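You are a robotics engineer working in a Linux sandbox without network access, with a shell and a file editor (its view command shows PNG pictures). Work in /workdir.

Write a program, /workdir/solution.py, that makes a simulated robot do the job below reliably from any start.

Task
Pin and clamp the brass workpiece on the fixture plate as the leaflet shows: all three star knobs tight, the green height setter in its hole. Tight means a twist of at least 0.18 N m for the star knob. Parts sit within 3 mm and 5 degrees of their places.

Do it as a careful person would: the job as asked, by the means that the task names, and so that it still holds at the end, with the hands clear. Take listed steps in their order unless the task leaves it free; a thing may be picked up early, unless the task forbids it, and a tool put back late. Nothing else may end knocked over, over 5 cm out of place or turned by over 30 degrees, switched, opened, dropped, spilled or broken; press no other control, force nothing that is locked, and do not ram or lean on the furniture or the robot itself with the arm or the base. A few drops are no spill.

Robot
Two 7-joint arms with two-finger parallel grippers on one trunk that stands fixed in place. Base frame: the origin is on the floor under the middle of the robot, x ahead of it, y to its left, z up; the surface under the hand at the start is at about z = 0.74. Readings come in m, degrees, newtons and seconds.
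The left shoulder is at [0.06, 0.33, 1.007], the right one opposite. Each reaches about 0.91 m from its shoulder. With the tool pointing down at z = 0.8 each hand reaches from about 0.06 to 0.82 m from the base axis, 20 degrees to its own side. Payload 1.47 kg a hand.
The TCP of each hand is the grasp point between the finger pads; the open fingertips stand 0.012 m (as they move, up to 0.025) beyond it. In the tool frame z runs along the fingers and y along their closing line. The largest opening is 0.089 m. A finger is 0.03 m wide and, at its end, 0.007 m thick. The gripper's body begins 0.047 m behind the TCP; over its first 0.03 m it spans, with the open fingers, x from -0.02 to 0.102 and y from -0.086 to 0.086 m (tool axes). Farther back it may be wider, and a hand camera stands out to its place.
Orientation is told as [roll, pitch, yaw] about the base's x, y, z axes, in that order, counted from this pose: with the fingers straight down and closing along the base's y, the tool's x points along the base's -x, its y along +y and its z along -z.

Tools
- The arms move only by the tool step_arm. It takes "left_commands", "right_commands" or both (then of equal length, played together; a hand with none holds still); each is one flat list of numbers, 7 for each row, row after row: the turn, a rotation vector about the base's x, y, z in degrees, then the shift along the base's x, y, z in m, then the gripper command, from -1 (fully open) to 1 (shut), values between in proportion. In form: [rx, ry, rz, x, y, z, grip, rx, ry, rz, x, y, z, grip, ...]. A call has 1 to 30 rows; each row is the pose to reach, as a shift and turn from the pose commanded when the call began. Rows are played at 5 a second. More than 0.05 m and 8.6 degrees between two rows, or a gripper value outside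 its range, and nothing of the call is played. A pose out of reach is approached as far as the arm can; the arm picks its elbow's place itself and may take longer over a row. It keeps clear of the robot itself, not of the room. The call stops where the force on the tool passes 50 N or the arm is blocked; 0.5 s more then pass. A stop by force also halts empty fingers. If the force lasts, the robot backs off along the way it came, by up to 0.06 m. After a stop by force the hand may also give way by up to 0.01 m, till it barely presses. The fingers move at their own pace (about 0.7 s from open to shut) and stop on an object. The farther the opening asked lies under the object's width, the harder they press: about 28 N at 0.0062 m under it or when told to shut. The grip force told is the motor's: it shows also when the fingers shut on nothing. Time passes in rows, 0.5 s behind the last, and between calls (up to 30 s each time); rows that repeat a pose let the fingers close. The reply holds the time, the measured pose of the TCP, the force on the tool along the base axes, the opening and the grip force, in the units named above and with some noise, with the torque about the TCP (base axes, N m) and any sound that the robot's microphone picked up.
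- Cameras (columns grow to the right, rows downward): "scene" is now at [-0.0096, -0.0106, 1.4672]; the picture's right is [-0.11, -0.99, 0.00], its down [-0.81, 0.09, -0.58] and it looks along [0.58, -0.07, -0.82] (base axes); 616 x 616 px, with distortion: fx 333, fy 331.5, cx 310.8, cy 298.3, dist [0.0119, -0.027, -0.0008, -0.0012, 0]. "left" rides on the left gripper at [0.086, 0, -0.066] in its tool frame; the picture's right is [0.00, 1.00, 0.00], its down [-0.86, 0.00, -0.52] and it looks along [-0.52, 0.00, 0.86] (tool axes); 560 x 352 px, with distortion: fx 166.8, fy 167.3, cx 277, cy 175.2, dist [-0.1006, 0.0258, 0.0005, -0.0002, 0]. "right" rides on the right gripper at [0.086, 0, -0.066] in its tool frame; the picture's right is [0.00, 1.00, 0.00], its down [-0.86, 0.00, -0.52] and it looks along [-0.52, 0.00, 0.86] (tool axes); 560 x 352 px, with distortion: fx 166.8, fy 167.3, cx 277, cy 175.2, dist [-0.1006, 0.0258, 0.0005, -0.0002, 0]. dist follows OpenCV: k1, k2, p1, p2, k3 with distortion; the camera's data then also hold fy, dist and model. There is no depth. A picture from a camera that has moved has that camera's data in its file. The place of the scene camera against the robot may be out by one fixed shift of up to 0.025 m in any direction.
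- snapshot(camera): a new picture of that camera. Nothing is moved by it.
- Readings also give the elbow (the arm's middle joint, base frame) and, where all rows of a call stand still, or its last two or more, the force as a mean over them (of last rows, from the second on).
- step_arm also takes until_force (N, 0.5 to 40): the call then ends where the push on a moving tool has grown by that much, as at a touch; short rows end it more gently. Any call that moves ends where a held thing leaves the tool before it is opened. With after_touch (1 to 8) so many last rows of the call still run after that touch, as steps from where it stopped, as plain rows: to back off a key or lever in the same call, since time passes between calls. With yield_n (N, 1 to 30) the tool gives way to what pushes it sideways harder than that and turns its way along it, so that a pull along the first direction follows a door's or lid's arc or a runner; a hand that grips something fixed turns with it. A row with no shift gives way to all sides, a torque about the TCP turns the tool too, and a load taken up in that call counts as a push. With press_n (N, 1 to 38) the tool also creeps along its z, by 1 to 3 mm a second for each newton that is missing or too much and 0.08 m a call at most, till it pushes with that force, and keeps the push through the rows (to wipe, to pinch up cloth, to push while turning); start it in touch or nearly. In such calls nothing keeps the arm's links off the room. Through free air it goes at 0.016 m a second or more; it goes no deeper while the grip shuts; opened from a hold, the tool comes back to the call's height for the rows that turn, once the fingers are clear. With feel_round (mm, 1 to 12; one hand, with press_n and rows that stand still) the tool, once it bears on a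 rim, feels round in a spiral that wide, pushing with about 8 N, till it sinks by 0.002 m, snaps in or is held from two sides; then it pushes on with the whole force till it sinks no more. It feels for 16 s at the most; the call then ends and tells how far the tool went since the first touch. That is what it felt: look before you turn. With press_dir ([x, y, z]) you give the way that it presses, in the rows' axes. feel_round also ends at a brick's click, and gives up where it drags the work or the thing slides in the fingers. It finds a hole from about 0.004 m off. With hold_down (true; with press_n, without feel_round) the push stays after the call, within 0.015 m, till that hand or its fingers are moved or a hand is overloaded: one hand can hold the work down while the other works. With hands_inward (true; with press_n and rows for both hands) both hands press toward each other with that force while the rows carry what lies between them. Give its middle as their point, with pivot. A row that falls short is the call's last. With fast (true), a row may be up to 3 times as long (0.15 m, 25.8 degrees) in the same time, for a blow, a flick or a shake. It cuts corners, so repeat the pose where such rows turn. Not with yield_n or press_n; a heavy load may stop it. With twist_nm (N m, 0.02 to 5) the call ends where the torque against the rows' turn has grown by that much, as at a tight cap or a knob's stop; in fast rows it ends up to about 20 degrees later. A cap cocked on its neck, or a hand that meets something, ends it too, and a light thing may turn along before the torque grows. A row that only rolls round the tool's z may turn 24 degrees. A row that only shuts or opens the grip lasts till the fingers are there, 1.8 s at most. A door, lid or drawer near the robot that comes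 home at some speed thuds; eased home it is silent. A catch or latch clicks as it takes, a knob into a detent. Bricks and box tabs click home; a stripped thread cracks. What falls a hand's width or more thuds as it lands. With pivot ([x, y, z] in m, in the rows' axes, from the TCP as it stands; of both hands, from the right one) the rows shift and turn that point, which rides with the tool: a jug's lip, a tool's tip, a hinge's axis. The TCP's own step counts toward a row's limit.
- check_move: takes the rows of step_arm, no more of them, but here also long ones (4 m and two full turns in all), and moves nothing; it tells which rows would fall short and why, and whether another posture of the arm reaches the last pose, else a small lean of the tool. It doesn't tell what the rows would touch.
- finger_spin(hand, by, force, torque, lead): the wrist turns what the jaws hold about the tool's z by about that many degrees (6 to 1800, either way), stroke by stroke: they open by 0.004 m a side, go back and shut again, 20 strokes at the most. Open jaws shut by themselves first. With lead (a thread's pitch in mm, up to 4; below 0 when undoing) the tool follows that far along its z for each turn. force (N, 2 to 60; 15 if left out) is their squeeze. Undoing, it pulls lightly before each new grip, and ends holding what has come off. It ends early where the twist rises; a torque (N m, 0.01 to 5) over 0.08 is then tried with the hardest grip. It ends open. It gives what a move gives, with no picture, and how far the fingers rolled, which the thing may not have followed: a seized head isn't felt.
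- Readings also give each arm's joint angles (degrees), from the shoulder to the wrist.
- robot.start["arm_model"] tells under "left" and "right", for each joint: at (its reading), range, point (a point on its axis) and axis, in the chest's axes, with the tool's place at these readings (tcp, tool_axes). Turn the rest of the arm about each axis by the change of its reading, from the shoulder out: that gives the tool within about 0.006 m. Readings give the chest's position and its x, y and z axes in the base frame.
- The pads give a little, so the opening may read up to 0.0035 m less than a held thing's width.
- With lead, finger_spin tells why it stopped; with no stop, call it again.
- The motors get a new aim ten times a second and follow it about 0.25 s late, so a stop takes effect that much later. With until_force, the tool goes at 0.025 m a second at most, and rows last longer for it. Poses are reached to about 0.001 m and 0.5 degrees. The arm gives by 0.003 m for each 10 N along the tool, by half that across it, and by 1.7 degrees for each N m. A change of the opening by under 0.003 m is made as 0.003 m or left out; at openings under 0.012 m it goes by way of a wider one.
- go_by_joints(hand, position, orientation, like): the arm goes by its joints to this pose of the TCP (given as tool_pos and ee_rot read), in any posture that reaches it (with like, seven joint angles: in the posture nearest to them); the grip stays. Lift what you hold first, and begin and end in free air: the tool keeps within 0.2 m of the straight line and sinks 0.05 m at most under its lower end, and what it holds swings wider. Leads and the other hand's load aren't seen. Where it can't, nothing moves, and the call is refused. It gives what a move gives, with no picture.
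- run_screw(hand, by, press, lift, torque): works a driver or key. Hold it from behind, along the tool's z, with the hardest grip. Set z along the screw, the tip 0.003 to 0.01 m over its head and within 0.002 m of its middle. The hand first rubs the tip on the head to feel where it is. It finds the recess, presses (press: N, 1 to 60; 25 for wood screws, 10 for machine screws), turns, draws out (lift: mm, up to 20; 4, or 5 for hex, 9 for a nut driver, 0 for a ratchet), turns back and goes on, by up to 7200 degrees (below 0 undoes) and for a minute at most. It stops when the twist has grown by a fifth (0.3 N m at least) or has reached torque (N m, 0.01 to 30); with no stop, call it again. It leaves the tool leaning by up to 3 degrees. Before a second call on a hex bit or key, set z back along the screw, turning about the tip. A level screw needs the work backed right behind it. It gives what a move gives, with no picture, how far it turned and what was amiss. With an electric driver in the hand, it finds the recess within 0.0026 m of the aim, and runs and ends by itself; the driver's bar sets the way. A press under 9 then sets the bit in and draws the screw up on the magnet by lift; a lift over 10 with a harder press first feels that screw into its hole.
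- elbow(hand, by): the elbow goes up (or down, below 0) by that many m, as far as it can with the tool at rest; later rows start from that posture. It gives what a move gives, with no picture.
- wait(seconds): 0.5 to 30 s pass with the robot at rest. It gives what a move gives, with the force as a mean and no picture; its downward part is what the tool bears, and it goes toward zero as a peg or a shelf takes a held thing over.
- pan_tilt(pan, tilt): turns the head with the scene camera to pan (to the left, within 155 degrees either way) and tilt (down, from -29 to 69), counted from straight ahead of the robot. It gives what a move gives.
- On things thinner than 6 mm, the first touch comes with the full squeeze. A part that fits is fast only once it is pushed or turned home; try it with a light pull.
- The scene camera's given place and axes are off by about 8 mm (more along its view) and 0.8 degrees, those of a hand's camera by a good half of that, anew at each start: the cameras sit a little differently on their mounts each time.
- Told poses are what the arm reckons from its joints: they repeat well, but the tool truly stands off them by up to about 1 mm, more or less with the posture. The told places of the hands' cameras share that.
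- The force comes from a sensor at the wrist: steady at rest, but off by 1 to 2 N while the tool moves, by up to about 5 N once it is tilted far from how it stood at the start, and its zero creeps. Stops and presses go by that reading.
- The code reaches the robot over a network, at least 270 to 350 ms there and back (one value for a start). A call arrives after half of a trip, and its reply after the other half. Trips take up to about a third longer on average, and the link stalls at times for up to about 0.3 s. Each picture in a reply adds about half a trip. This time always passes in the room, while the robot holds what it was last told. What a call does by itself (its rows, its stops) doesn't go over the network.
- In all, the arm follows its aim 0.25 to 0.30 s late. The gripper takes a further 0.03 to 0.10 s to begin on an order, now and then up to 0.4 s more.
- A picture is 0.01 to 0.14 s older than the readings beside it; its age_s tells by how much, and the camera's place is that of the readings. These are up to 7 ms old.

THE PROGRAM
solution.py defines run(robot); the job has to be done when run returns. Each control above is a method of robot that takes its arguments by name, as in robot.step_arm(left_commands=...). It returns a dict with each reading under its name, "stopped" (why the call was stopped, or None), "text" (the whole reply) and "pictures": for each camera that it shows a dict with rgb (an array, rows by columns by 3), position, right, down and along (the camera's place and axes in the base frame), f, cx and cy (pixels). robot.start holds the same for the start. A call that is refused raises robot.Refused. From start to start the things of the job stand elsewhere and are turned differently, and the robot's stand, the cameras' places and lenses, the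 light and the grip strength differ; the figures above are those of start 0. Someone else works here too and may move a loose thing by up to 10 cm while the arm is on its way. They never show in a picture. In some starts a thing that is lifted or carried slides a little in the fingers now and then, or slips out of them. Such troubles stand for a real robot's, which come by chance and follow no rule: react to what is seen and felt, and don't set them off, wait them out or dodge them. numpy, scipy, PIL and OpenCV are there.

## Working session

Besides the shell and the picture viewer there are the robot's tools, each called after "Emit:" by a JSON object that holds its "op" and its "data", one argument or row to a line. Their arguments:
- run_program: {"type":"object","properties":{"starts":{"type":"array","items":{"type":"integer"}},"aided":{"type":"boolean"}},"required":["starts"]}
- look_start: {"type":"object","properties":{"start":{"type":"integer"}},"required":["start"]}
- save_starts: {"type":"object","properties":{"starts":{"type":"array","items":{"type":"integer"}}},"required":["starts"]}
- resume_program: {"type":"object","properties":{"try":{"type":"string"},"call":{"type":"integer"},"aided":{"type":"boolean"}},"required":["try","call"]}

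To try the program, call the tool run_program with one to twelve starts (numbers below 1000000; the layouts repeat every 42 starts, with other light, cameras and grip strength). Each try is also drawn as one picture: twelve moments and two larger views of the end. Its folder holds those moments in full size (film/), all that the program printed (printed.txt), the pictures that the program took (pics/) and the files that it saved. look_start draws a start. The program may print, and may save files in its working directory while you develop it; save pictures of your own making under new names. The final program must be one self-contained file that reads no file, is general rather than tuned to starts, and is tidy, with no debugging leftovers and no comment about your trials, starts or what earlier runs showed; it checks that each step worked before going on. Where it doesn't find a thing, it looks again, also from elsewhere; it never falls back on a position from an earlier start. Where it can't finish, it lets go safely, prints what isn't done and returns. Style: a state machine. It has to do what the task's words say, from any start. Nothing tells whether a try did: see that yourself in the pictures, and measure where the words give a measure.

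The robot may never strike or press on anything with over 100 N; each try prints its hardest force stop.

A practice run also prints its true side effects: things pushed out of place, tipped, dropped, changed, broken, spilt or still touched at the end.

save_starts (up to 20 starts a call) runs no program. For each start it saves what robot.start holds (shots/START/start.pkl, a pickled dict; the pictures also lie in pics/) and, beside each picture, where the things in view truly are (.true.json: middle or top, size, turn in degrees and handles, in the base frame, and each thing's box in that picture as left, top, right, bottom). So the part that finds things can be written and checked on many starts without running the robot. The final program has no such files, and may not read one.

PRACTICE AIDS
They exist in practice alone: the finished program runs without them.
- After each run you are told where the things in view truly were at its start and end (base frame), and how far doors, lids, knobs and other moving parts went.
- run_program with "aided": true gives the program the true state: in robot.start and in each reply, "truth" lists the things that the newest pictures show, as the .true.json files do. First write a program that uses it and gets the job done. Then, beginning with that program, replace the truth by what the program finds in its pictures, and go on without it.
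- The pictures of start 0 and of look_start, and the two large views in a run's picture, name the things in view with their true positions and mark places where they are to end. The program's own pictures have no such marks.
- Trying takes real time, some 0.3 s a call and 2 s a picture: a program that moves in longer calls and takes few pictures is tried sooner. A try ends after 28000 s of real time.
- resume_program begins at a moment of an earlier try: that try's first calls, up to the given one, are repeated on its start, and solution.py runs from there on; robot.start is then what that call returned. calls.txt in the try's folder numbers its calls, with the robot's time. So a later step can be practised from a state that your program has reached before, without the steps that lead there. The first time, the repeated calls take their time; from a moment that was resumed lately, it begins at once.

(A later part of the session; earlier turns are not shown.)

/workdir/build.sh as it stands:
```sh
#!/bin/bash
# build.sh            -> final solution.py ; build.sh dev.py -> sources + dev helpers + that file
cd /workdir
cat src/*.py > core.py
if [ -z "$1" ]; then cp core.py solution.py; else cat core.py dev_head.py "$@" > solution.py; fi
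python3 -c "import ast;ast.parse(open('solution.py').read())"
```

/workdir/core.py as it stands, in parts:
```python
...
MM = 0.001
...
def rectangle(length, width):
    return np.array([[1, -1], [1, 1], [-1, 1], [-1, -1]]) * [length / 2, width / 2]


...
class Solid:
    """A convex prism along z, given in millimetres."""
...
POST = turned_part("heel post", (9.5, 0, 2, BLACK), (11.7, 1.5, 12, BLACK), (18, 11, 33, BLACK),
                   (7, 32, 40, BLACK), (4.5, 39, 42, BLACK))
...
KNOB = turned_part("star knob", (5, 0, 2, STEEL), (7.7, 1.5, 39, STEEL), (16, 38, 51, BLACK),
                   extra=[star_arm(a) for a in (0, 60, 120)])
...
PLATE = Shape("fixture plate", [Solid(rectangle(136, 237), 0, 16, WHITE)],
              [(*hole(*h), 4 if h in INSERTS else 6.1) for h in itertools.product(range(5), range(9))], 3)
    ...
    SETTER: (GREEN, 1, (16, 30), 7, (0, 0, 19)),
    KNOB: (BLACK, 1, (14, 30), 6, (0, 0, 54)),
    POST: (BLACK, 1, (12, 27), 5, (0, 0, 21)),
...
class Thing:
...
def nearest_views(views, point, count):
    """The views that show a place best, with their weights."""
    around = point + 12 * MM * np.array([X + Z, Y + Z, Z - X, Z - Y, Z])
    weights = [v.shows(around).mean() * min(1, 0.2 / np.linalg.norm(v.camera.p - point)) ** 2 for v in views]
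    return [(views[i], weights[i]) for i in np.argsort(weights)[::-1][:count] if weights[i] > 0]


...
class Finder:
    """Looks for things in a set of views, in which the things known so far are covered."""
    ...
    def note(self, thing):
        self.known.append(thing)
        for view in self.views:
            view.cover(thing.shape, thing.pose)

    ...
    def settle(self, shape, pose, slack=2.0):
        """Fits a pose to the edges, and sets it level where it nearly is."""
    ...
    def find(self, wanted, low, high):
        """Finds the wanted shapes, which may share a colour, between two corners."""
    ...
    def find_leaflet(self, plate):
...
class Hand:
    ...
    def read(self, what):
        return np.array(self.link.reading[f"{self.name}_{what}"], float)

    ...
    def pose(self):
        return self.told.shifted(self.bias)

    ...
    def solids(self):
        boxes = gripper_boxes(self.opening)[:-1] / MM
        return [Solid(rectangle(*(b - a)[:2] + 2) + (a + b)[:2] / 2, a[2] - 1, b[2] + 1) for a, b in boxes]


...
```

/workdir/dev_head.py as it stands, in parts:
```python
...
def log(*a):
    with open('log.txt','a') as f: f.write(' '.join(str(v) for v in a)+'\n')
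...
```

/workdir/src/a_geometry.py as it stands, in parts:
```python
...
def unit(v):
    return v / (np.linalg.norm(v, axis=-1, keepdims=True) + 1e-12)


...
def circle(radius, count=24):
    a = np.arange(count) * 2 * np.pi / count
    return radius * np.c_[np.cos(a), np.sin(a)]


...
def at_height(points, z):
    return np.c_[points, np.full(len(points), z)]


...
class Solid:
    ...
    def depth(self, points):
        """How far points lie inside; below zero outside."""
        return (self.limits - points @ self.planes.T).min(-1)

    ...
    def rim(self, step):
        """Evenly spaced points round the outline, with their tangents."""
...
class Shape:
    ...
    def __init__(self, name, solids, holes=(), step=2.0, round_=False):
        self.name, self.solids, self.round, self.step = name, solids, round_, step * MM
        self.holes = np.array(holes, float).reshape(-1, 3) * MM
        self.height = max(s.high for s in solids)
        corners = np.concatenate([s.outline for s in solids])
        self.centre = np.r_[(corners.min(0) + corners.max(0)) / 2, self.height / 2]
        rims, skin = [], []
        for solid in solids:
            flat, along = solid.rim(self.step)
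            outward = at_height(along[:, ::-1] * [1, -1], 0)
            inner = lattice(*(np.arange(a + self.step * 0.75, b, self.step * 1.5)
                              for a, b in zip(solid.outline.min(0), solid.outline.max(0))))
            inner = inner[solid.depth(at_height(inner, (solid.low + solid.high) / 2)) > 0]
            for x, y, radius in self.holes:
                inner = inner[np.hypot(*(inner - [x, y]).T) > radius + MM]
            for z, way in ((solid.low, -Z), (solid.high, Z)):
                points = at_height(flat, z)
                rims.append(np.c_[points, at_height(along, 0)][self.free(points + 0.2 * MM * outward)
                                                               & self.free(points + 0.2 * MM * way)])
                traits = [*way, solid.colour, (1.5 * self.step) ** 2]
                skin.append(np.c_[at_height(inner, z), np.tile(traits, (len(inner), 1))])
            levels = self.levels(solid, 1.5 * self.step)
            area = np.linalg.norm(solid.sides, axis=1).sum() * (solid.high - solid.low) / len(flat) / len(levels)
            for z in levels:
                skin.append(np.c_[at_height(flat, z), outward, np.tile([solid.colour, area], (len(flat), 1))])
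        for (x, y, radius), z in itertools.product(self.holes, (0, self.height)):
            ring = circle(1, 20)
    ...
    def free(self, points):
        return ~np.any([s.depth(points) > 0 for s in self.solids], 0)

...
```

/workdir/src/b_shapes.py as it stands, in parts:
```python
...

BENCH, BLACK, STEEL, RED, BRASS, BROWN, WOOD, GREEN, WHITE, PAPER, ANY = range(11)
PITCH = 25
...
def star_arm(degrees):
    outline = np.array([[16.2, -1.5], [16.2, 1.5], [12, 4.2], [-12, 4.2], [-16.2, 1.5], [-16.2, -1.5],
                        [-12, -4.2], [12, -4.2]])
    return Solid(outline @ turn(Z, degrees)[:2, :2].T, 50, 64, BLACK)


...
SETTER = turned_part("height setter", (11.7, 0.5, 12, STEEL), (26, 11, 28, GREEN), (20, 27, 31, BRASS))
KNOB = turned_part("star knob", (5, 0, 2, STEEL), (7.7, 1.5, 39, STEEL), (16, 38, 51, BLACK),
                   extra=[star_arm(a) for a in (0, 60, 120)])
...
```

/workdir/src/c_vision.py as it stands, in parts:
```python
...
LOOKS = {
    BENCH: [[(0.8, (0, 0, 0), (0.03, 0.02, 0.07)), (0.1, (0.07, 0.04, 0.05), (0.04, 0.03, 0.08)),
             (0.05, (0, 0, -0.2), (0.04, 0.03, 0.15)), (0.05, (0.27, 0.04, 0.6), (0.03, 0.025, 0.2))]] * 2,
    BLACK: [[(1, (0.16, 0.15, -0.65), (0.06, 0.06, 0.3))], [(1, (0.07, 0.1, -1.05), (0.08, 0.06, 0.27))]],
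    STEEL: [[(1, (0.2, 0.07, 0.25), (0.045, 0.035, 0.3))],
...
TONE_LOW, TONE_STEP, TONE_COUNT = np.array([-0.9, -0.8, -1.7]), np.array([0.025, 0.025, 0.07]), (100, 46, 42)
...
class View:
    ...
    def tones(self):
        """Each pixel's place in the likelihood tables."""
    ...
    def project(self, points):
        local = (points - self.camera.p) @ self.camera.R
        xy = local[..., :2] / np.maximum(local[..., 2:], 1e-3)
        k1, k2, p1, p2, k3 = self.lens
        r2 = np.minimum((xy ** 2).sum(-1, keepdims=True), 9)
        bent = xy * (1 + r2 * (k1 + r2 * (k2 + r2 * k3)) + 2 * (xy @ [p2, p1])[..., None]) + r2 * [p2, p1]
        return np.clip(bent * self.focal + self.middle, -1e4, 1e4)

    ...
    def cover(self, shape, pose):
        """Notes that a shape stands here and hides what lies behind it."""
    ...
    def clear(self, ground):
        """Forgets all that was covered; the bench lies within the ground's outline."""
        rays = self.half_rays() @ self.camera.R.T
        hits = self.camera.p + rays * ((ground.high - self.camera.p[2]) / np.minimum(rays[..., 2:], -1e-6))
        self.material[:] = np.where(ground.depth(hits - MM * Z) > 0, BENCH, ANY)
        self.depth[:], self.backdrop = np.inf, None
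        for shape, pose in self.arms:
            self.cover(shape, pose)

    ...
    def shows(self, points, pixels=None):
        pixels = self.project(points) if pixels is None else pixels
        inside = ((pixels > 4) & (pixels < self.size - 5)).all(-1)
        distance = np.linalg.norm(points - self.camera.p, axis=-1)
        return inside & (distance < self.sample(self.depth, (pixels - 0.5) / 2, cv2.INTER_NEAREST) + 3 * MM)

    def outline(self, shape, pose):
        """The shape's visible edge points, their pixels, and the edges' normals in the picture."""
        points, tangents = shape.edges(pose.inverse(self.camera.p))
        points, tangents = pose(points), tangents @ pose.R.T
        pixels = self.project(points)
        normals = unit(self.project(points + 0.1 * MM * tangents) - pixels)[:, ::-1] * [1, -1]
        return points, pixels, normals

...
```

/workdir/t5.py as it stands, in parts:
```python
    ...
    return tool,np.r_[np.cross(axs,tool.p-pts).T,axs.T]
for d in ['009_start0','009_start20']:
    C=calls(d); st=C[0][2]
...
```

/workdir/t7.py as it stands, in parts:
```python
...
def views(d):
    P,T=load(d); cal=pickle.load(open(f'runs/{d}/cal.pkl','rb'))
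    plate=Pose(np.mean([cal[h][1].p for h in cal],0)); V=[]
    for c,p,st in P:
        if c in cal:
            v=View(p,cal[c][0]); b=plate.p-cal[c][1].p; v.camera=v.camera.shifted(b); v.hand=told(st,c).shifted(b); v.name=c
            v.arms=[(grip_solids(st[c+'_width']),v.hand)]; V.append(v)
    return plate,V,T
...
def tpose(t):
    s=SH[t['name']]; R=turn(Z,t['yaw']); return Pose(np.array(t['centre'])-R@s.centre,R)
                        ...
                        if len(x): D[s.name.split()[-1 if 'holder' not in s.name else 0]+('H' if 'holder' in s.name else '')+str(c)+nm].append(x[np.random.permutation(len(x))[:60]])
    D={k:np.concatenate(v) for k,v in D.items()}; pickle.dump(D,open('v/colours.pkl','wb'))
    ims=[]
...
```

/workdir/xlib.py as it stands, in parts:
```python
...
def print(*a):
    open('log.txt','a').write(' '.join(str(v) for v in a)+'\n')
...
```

```bash
cd /workdir && python3 t8.py 009_start{8,12,21} -v | grep -E 'leaflet|offer (star|heel)' | awk '$NF>0.3 || /leaf/' ; cat > t9.py <<'EOF'
from t7 import *
def crops(V,pt,n=8,half=0.05,things=(),size=220):
    ims=[]
    for v in V: v.depth[:]=np.inf; [v.cover(*a) for a in v.arms]
    for v,w in nearest_views(V,np.array(pt),n):
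        c=v.project(np.array(pt)); r=half*v.focal[0]/((pt-v.camera.p)@v.camera.axis); k=size/2/r
        im=cv2.warpAffine(v.rgb[...,::-1].copy(),np.array([[k,0,size/2-k*c[0]],[0,k,size/2-k*c[1]]]),(size,size),flags=cv2.INTER_CUBIC)
        for s,p in things:
            for u in (v.outline(s,p)[1]-c)*k+size/2: cv2.circle(im,(int(u[0]+.5),int(u[1]+.5)),0,(255,0,255))
        ims.append(im)
    return np.hstack(ims+[np.zeros((size,size,3),np.uint8)]*(n-len(ims)))
if __name__=='__main__':
    R=[]
    for d,pt in (('009_start8',[.532,-.02,.76]),('009_start8',[.634,-.089,.76]),('009_start12',[.543,-.035,.766]),('009_start21',[.723,-.119,.754]),('009_start14',[.589,-.098,.759])):
        plate,V,T=views(d); R.append(crops(V,pt))
    cv2.imwrite('v/a.png',np.vstack(R))
EOF
python3 t9.py
```

```text
009_start8 leaflet [  3.791 -30.054] 5.7 1.0
offer star knob [ 0.84  -0.13   0.754] 89 812 0.58 0.56
offer star knob [ 0.84  -0.13   0.753] 89 844 0.61 0.57
offer star knob [0.62  0.407 0.752] 83 381 0.29 0.32
offer star knob [ 0.634 -0.09   0.758] 97 470 0.40 0.54
offer heel post [0.536 0.18  0.761] 0 396 0.63 0.63
offer heel post [0.699 0.055 0.761] 0 316 0.51 0.66
offer heel post [ 0.831 -0.143  0.746] 96 423 0.65 0.54
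offer heel post [0.598 0.39  0.761] 0 333 0.52 0.59
offer heel post [ 0.534 -0.02   0.744] 120 462 0.73 0.33
offer heel post [ 0.823 -0.142  0.753] 85 424 0.66 0.46
offer heel post [ 0.83  -0.15   0.748] 90 442 0.70 0.51
offer heel post [ 0.612 -0.1    0.757] 145 158 0.26 0.42
offer heel post [ 0.611 -0.093  0.763] 126 215 0.35 0.42
offer heel post [0.6   0.401 0.75 ] 101 255 0.41 0.39
009_start12 leaflet [2.677 3.316] 0.3 1.1
offer star knob [ 0.395 -0.199  0.754] 90 1078 0.88 0.53
offer star knob [ 0.628 -0.268  0.754] 89 1133 0.90 0.56
offer star knob [ 0.508 -0.391  0.754] 89 993 0.80 0.63
offer heel post [ 0.612 -0.253  0.747] 125 519 0.83 0.38
offer heel post [ 0.404 -0.18   0.752] 80 497 0.79 0.34
offer heel post [ 0.512 -0.414  0.753] 139 465 0.74 0.42
offer heel post [ 0.63  -0.076  0.761] 0 376 0.59 0.70
offer heel post [0.734 0.117 0.761] 0 364 0.57 0.74
009_start21 leaflet [4.518 4.384] 0.2 1.0
offer star knob [ 0.414 -0.258  0.752] 88 1007 0.82 0.54
offer star knob [ 0.519 -0.343  0.752] 89 960 0.77 0.50
offer heel post [ 0.418 -0.239  0.749] 71 480 0.75 0.36
offer heel post [ 0.446 -0.021  0.76 ] 0 420 0.68 0.70
offer heel post [0.504 0.283 0.76 ] 0 396 0.64 0.74
offer heel post [0.526 0.22  0.76 ] 0 408 0.65 0.70
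offer heel post [ 0.51  -0.365  0.75 ] 55 434 0.68 0.42
```

View /workdir/v/a.png

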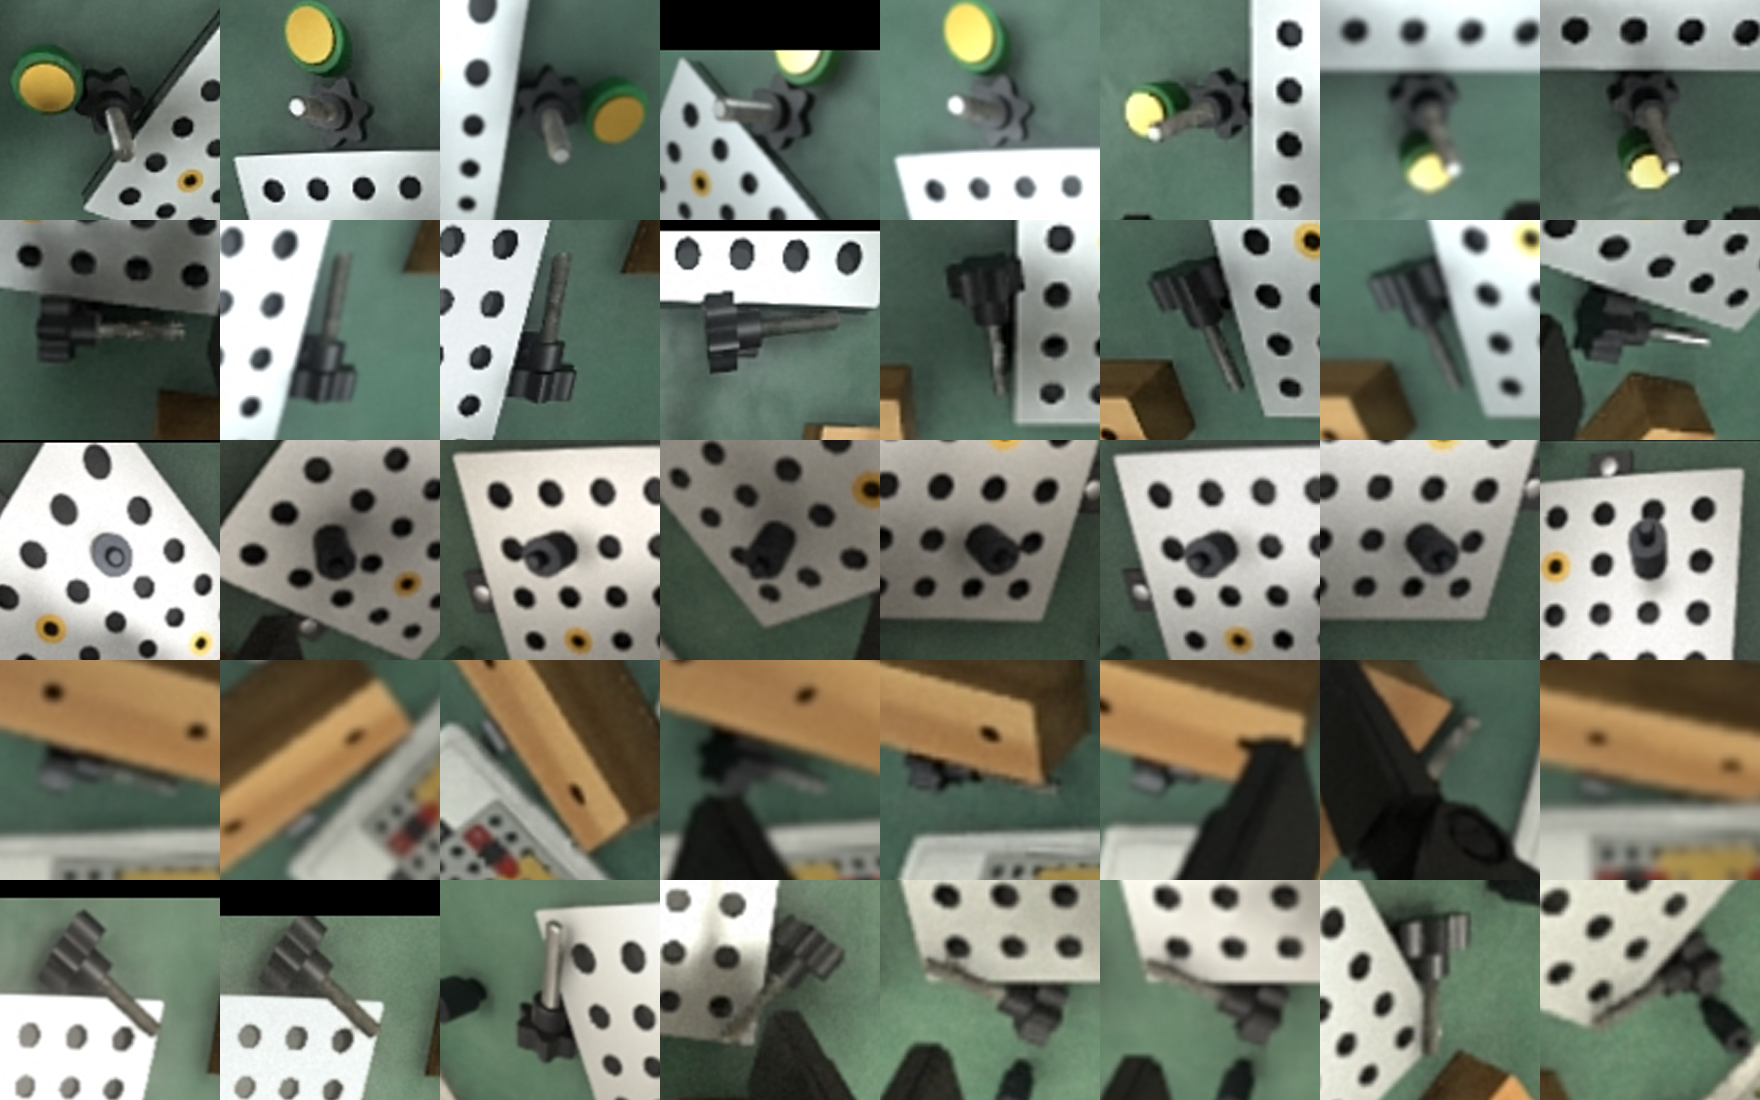

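```bash
cd /workdir && cat > t10.py <<'EOF'
from t9 import *
import core
core.log=lambda *a:None
R=[]
for d,pt,sh in (('009_start14',[.589,-.098,.759],KNOB),('009_start0',[.39,-.052,.754],KNOB),('009_start12',[.631,-.075,.761],POST)):
    plate,V,T=views(d)
    ground=Solid(rectangle(620,1000)+plate.p[:2]/MM+[95,0],plate.p[2]/MM-20,plate.p[2]/MM)
    F=Finder(V,ground,[Thing(PLATE,plate)])
    g=F.find([sh],np.array(pt[:2])-.04,np.array(pt[:2])+.04)[0]
    print(g.centre,g.pose.R)
    R.append(crops(V,g.centre,4,0.04 if sh is KNOB else .028,[(sh,g.pose)],440))
cv2.imwrite('v/a.png',np.vstack(R))
EOF
python3 t10.py
```

```text
[ 0.59 -0.1   0.76] [[-0.84  0.07  0.54]
 [ 0.54  0.03  0.84]
 [ 0.04  1.   -0.06]]
[ 0.39 -0.05  0.75] [[-0.02 -0.    1.  ]
 [ 1.    0.    0.02]
 [-0.    1.    0.  ]]
[ 0.63 -0.08  0.76] [[ 0.99  0.11 -0.  ]
 [-0.11  0.99 -0.  ]
 [ 0.    0.    1.  ]]
```

View /workdir/v/a.png

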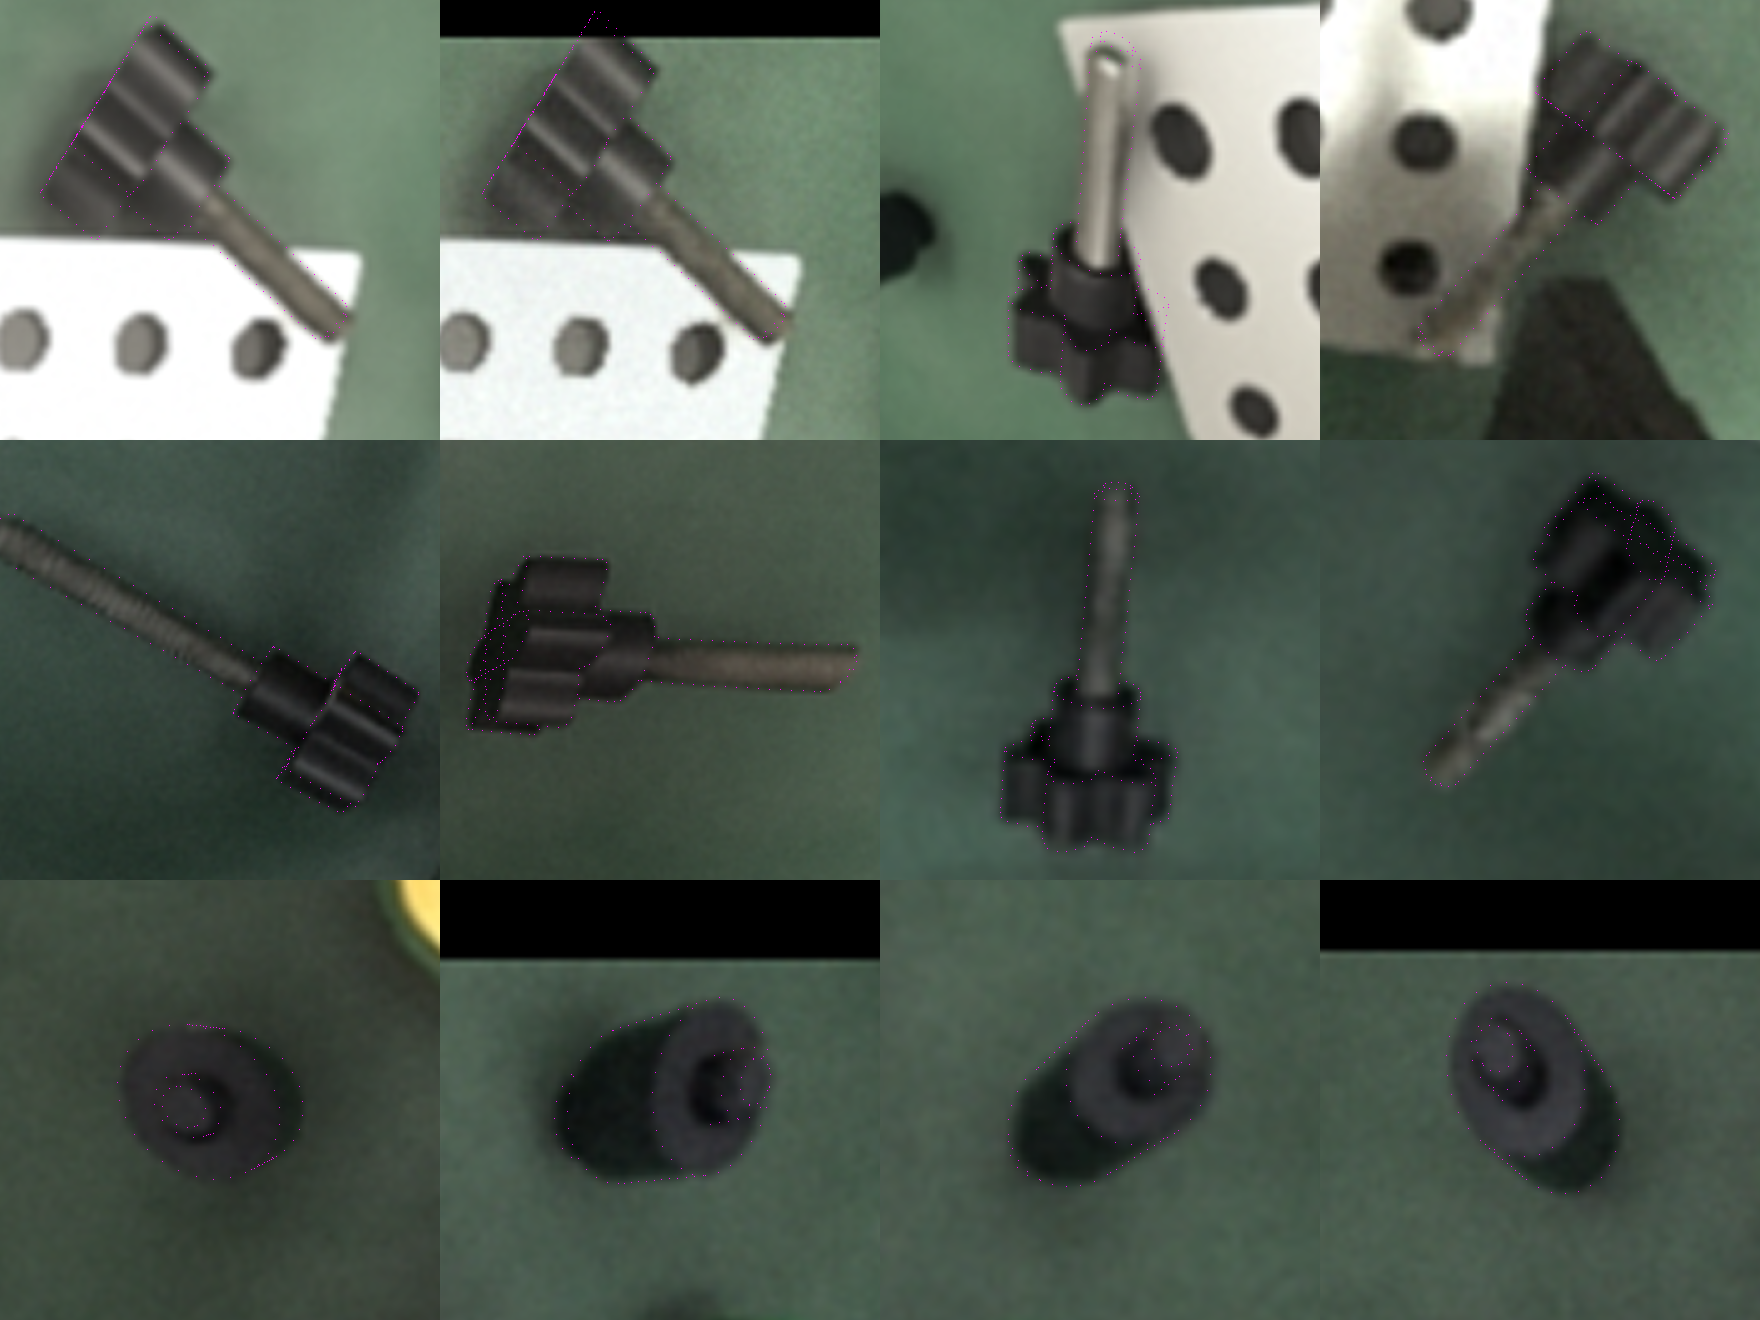

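```bash
cd /workdir && python3 - <<'EOF'
s=open('src/a_geometry.py').read()
s=s.replace("[self.free(points + 0.2 * MM * outward)\n","[self.free(points + 0.2 * MM * (outward - way))\n")
s=s.replace('''        for solid in solids:
            flat, along = solid.rim(self.step)''','''        for index, solid in enumerate(solids):
            flat, along = solid.rim(self.step)''')
s=s.replace('''            for x, y, radius in self.holes:
                inner =''','''            for earlier in solids[:index]:
                if (earlier.low, earlier.high) == (solid.low, solid.high):
                    inner = inner[earlier.depth(at_height(inner, (solid.low + solid.high) / 2)) <= 0]
            for x, y, radius in self.holes:
                inner =''')
open('src/a_geometry.py','w').write(s)
s=open('src/b_shapes.py').read()
s=s.replace("BENCH, BLACK, STEEL, RED, BRASS, BROWN, WOOD, GREEN, WHITE, PAPER, ANY = range(11)","MAT, BEIGE, BLACK, PLASTIC, STEEL, THREAD, RED, BRASS, BROWN, WOOD, GREEN, WHITE, PAPER, ANY = range(14)")
s=s.replace("50, 64, BLACK)","50, 64, PLASTIC)").replace('''(5, 0, 2, STEEL), (7.7, 1.5, 39, STEEL), (16, 38, 51, BLACK),''','''(7.6, 0.2, 39, THREAD), (16, 38, 51, PLASTIC),''')
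open('src/b_shapes.py','w').write(s)
s=open('src/c_vision.py').read()
s=s.replace('''    BENCH: [[(0.8, (0, 0, 0), (0.03, 0.02, 0.07)), (0.1, (0.07, 0.04, 0.05), (0.04, 0.03, 0.08)),
             (0.05, (0, 0, -0.2), (0.04, 0.03, 0.15)), (0.05, (0.27, 0.04, 0.6), (0.03, 0.025, 0.2))]] * 2,
''','''    MAT: [[(0.8, (0, 0, 0), (0.03, 0.02, 0.07)), (0.1, (0.07, 0.04, 0.05), (0.04, 0.03, 0.08)),
           (0.05, (0, 0, -0.2), (0.04, 0.03, 0.15))]] * 2,
    BEIGE: [[(1, (0.27, 0.04, 0.6), (0.03, 0.025, 0.2))]] * 2,
    PLASTIC: [[(1, (0.16, 0.15, -0.65), (0.06, 0.06, 0.3))], [(1, (0.07, 0.1, -1.05), (0.08, 0.06, 0.27))]],
    THREAD: [[(1, (0.2, 0.07, -0.1), (0.06, 0.05, 0.3))]] * 2,
''')
s=s.replace("BENCH, ANY)","MAT, ANY)")
open('src/c_vision.py','w').write(s)
s=open('src/c_work_finder.py').read()
s=s.replace("KNOB: (BLACK, 1,","KNOB: (PLASTIC, 1,")
open('src/c_work_finder.py','w').write(s)
EOF
./build.sh; cat > t10.py <<'EOF'
from t9 import *
import core
from collections import defaultdict
core.log=lambda *a:None
NM='MAT BEIGE BLACK PLASTIC STEEL THREAD RED BRASS BROWN WOOD GREEN WHITE PAPER'.split()
D=defaultdict(list)
def tone(v,pts):
    u,w=np.clip(v.project(pts)+.5,0,v.size-1).astype(int).T
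    return (np.array(np.unravel_index(v.tones[w,u],TONE_COUNT)).T+np.random.rand(len(u),3))*TONE_STEP+TONE_LOW
for d in sys.argv[1:]:
    plate,V,T=views(d)
    ground=Solid(rectangle(620,1000)+plate.p[:2]/MM+[95,0],plate.p[2]/MM-20,plate.p[2]/MM)
    F=Finder(V,ground,[Thing(PLATE,plate)]); F.find_leaflet(plate)
    for t in T:
        if t['name'] in SH:
            c=np.array(t['centre']); sh=SH[t['name']]
            if t['tilt']==0: F.note(Thing(sh,F.settle(sh,tpose(t)))); continue
            g=F.find([sh],c[:2]-.035,c[:2]+.035)
            if g and np.linalg.norm(g[0].centre-c)>0.003: F.known.pop()
    for v in V:
        for nm,lo,hi in (('MAT0',[-.17,-.35],[.2,.33]),('BEIGE0',[-.2,.39],[.1,.45])):
            pts=at_height(np.random.uniform(lo,hi,(300,2)),0.001)+plate.p
            pts=pts[v.shows(pts)&(np.linalg.norm(pts-v.camera.p,axis=1)<.36)]; D[nm].append(tone(v,pts))
        for t in F.known:
            s,p=t.shape,t.pose
            pts=p(s.skin); n=s.normals@p.R.T; e=v.camera.p-pts
            ok=v.shows(pts+n*0.001)&((unit(e)*n).sum(1)>0.5)&(np.linalg.norm(e,axis=1)<.33)
            for c in set(s.colours):
                for k,m in ((0,n[:,2]>=.5),(1,n[:,2]<.5)):
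                    x=pts[ok&m&(s.colours==c)]
                    if len(x): D[NM[c]+str(k)].append(tone(v,x[np.random.permutation(len(x))[:40]]))
D={k:np.concatenate(v) for k,v in D.items()}; pickle.dump(D,open('v/colours.pkl','wb'))
def em(x,K):
    x=x[np.random.permutation(len(x))[:8000]]; best=None
    for tr in range(4):
        mu=x[np.random.choice(len(x),K)]; sg=np.tile(x.std(0),(K,1)); w=np.ones(K)/K
        for it in range(60):
            d2=(((x[:,None]-mu)/sg)**2).sum(2); p=w/sg.prod(1)/(1+d2/5)**4; tot=p.sum(1,keepdims=True)+1.0
            r=p/tot; u=r*8/(5+d2); w=r.sum(0)/r.sum(); mu=(u.T@x)/u.sum(0)[:,None]
            sg=np.maximum(np.sqrt((u[...,None]*(x[:,None]-mu)**2).sum(0)/r.sum(0)[:,None]),[.02,.018,.05])
        ll=np.log(tot).mean()
        if best is None or ll>best[0]: best=(ll,w,mu,sg)
    return best
for k in sorted(D):
    o=k.ljust(9)+str(len(D[k])).rjust(6)
    for K in (1,2):
        ll,w,mu,sg=em(D[k],K); o+=' | %.2f '%ll+' '.join('(%.1f (%.2f %.2f %.2f) (%.3f %.3f %.2f))'%(a,*b,*c) for a,b,c in zip(w,mu,sg))
    print(o)
EOF
python3 t10.py 009_start{0,3,8,12,14,20,21}
```

```text
BEIGE0     5791 | 8.98 (1.0 (0.25 0.04 0.61) (0.020 0.018 0.09)) | 9.02 (0.5 (0.25 0.04 0.66) (0.020 0.018 0.05)) (0.5 (0.25 0.04 0.54) (0.020 0.018 0.07))
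BLACK0     5071 | 5.43 (1.0 (0.15 0.16 -0.43) (0.045 0.046 0.24)) | 6.06 (0.7 (0.18 0.19 -0.45) (0.024 0.024 0.25)) (0.3 (0.08 0.09 -0.35) (0.031 0.031 0.18))
BLACK1     5642 | 4.72 (1.0 (0.05 0.11 -1.04) (0.077 0.059 0.23)) | 5.24 (0.6 (0.00 0.08 -1.11) (0.045 0.044 0.21)) (0.4 (0.15 0.18 -0.88) (0.042 0.032 0.21))
BRASS0     5466 | 4.74 (1.0 (0.41 -0.49 0.38) (0.039 0.079 0.19)) | 5.08 (0.8 (0.40 -0.47 0.40) (0.031 0.047 0.19)) (0.2 (0.46 -0.65 0.27) (0.026 0.028 0.12))
BRASS1     1733 | 3.48 (1.0 (0.20 -0.53 -0.51) (0.109 0.168 0.22)) | 3.87 (0.7 (0.25 -0.64 -0.45) (0.116 0.094 0.24)) (0.3 (0.13 -0.34 -0.60) (0.042 0.089 0.11))
BROWN0     2701 | 8.38 (1.0 (0.51 -0.14 0.14) (0.020 0.018 0.08)) | 8.44 (0.9 (0.51 -0.14 0.14) (0.020 0.018 0.08)) (0.1 (0.46 -0.10 0.14) (0.033 0.018 0.06))
BROWN1     1385 | 4.31 (1.0 (0.41 -0.16 -0.80) (0.113 0.062 0.23)) | 5.07 (0.7 (0.47 -0.19 -0.80) (0.045 0.040 0.24)) (0.3 (0.22 -0.07 -0.72) (0.061 0.038 0.17))
GREEN0     2032 | 3.39 (1.0 (-0.17 -0.34 0.03) (0.251 0.095 0.17)) | 3.59 (0.5 (-0.37 -0.39 -0.07) (0.144 0.063 0.16)) (0.5 (0.02 -0.30 0.12) (0.200 0.098 0.13))
GREEN1     2144 | 4.02 (1.0 (-0.60 -0.43 -0.63) (0.115 0.059 0.20)) | 4.43 (0.3 (-0.38 -0.31 -0.60) (0.097 0.075 0.21)) (0.7 (-0.65 -0.46 -0.65) (0.072 0.037 0.18))
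MAT0      11520 | 7.90 (1.0 (0.00 0.00 0.01) (0.031 0.019 0.05)) | 8.00 (0.5 (-0.02 -0.01 0.01) (0.021 0.018 0.05)) (0.5 (0.03 0.02 -0.00) (0.026 0.018 0.06))
PAPER0     2149 | 6.26 (1.0 (0.24 0.09 0.71) (0.020 0.018 0.22)) | 6.46 (0.1 (0.41 -0.44 0.32) (0.020 0.053 0.07)) (0.9 (0.24 0.09 0.71) (0.020 0.018 0.22))
PLASTIC0   5695 | 6.13 (1.0 (0.20 0.13 -0.41) (0.033 0.026 0.24)) | 6.52 (0.7 (0.22 0.14 -0.39) (0.020 0.018 0.24)) (0.3 (0.14 0.08 -0.45) (0.038 0.024 0.24))
PLASTIC1   3395 | 4.48 (1.0 (0.15 0.09 -0.91) (0.077 0.049 0.34)) | 5.18 (0.5 (0.20 0.13 -0.75) (0.028 0.024 0.31)) (0.5 (0.06 0.04 -1.14) (0.059 0.036 0.30))
RED0       5784 | 5.62 (1.0 (1.28 0.02 -0.10) (0.129 0.025 0.12)) | 5.95 (0.5 (1.17 0.04 0.01) (0.146 0.023 0.09)) (0.5 (1.36 0.01 -0.17) (0.062 0.022 0.09))
RED1       2451 | 3.16 (1.0 (1.02 -0.04 -0.89) (0.409 0.045 0.28)) | 3.71 (0.3 (0.45 -0.01 -0.62) (0.161 0.023 0.19)) (0.7 (1.31 -0.06 -1.04) (0.208 0.051 0.26))
STEEL0      889 | 6.37 (1.0 (0.22 0.08 0.49) (0.032 0.024 0.19)) | 6.67 (0.6 (0.23 0.09 0.58) (0.021 0.021 0.18)) (0.4 (0.19 0.06 0.32) (0.037 0.018 0.11))
STEEL1     3286 | 6.36 (1.0 (0.02 -0.02 -0.28) (0.044 0.022 0.12)) | 6.61 (0.8 (0.01 -0.03 -0.31) (0.033 0.020 0.11)) (0.2 (0.13 0.01 -0.05) (0.054 0.023 0.13))
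THREAD0    3951 | 6.73 (1.0 (0.21 0.06 0.02) (0.032 0.023 0.18)) | 6.93 (0.6 (0.23 0.08 0.08) (0.020 0.020 0.20)) (0.4 (0.18 0.05 -0.05) (0.035 0.018 0.14))
THREAD1    1287 | 5.35 (1.0 (0.17 0.05 -0.17) (0.060 0.034 0.24)) | 5.92 (0.4 (0.23 0.08 0.05) (0.023 0.023 0.28)) (0.6 (0.12 0.03 -0.29) (0.047 0.026 0.15))
WHITE0     5425 | 7.52 (1.0 (0.22 0.13 0.80) (0.020 0.019 0.16)) | 7.61 (0.3 (0.22 0.14 0.97) (0.020 0.018 0.12)) (0.7 (0.22 0.12 0.72) (0.020 0.018 0.13))
WHITE1     1568 | 5.41 (1.0 (0.06 0.03 -0.31) (0.057 0.034 0.23)) | 6.12 (0.4 (0.15 0.09 -0.00) (0.032 0.023 0.29)) (0.6 (0.03 0.02 -0.39) (0.035 0.023 0.16))
WOOD0      6075 | 6.78 (1.0 (0.49 -0.25 0.41) (0.031 0.037 0.11)) | 7.07 (0.4 (0.52 -0.27 0.32) (0.020 0.026 0.10)) (0.6 (0.47 -0.23 0.47) (0.023 0.039 0.08))
WOOD1      4605 | 5.21 (1.0 (0.47 -0.33 -0.48) (0.045 0.049 0.17)) | 5.68 (0.2 (0.31 -0.17 -0.44) (0.053 0.043 0.14)) (0.8 (0.48 -0.33 -0.47) (0.033 0.040 0.18))
```

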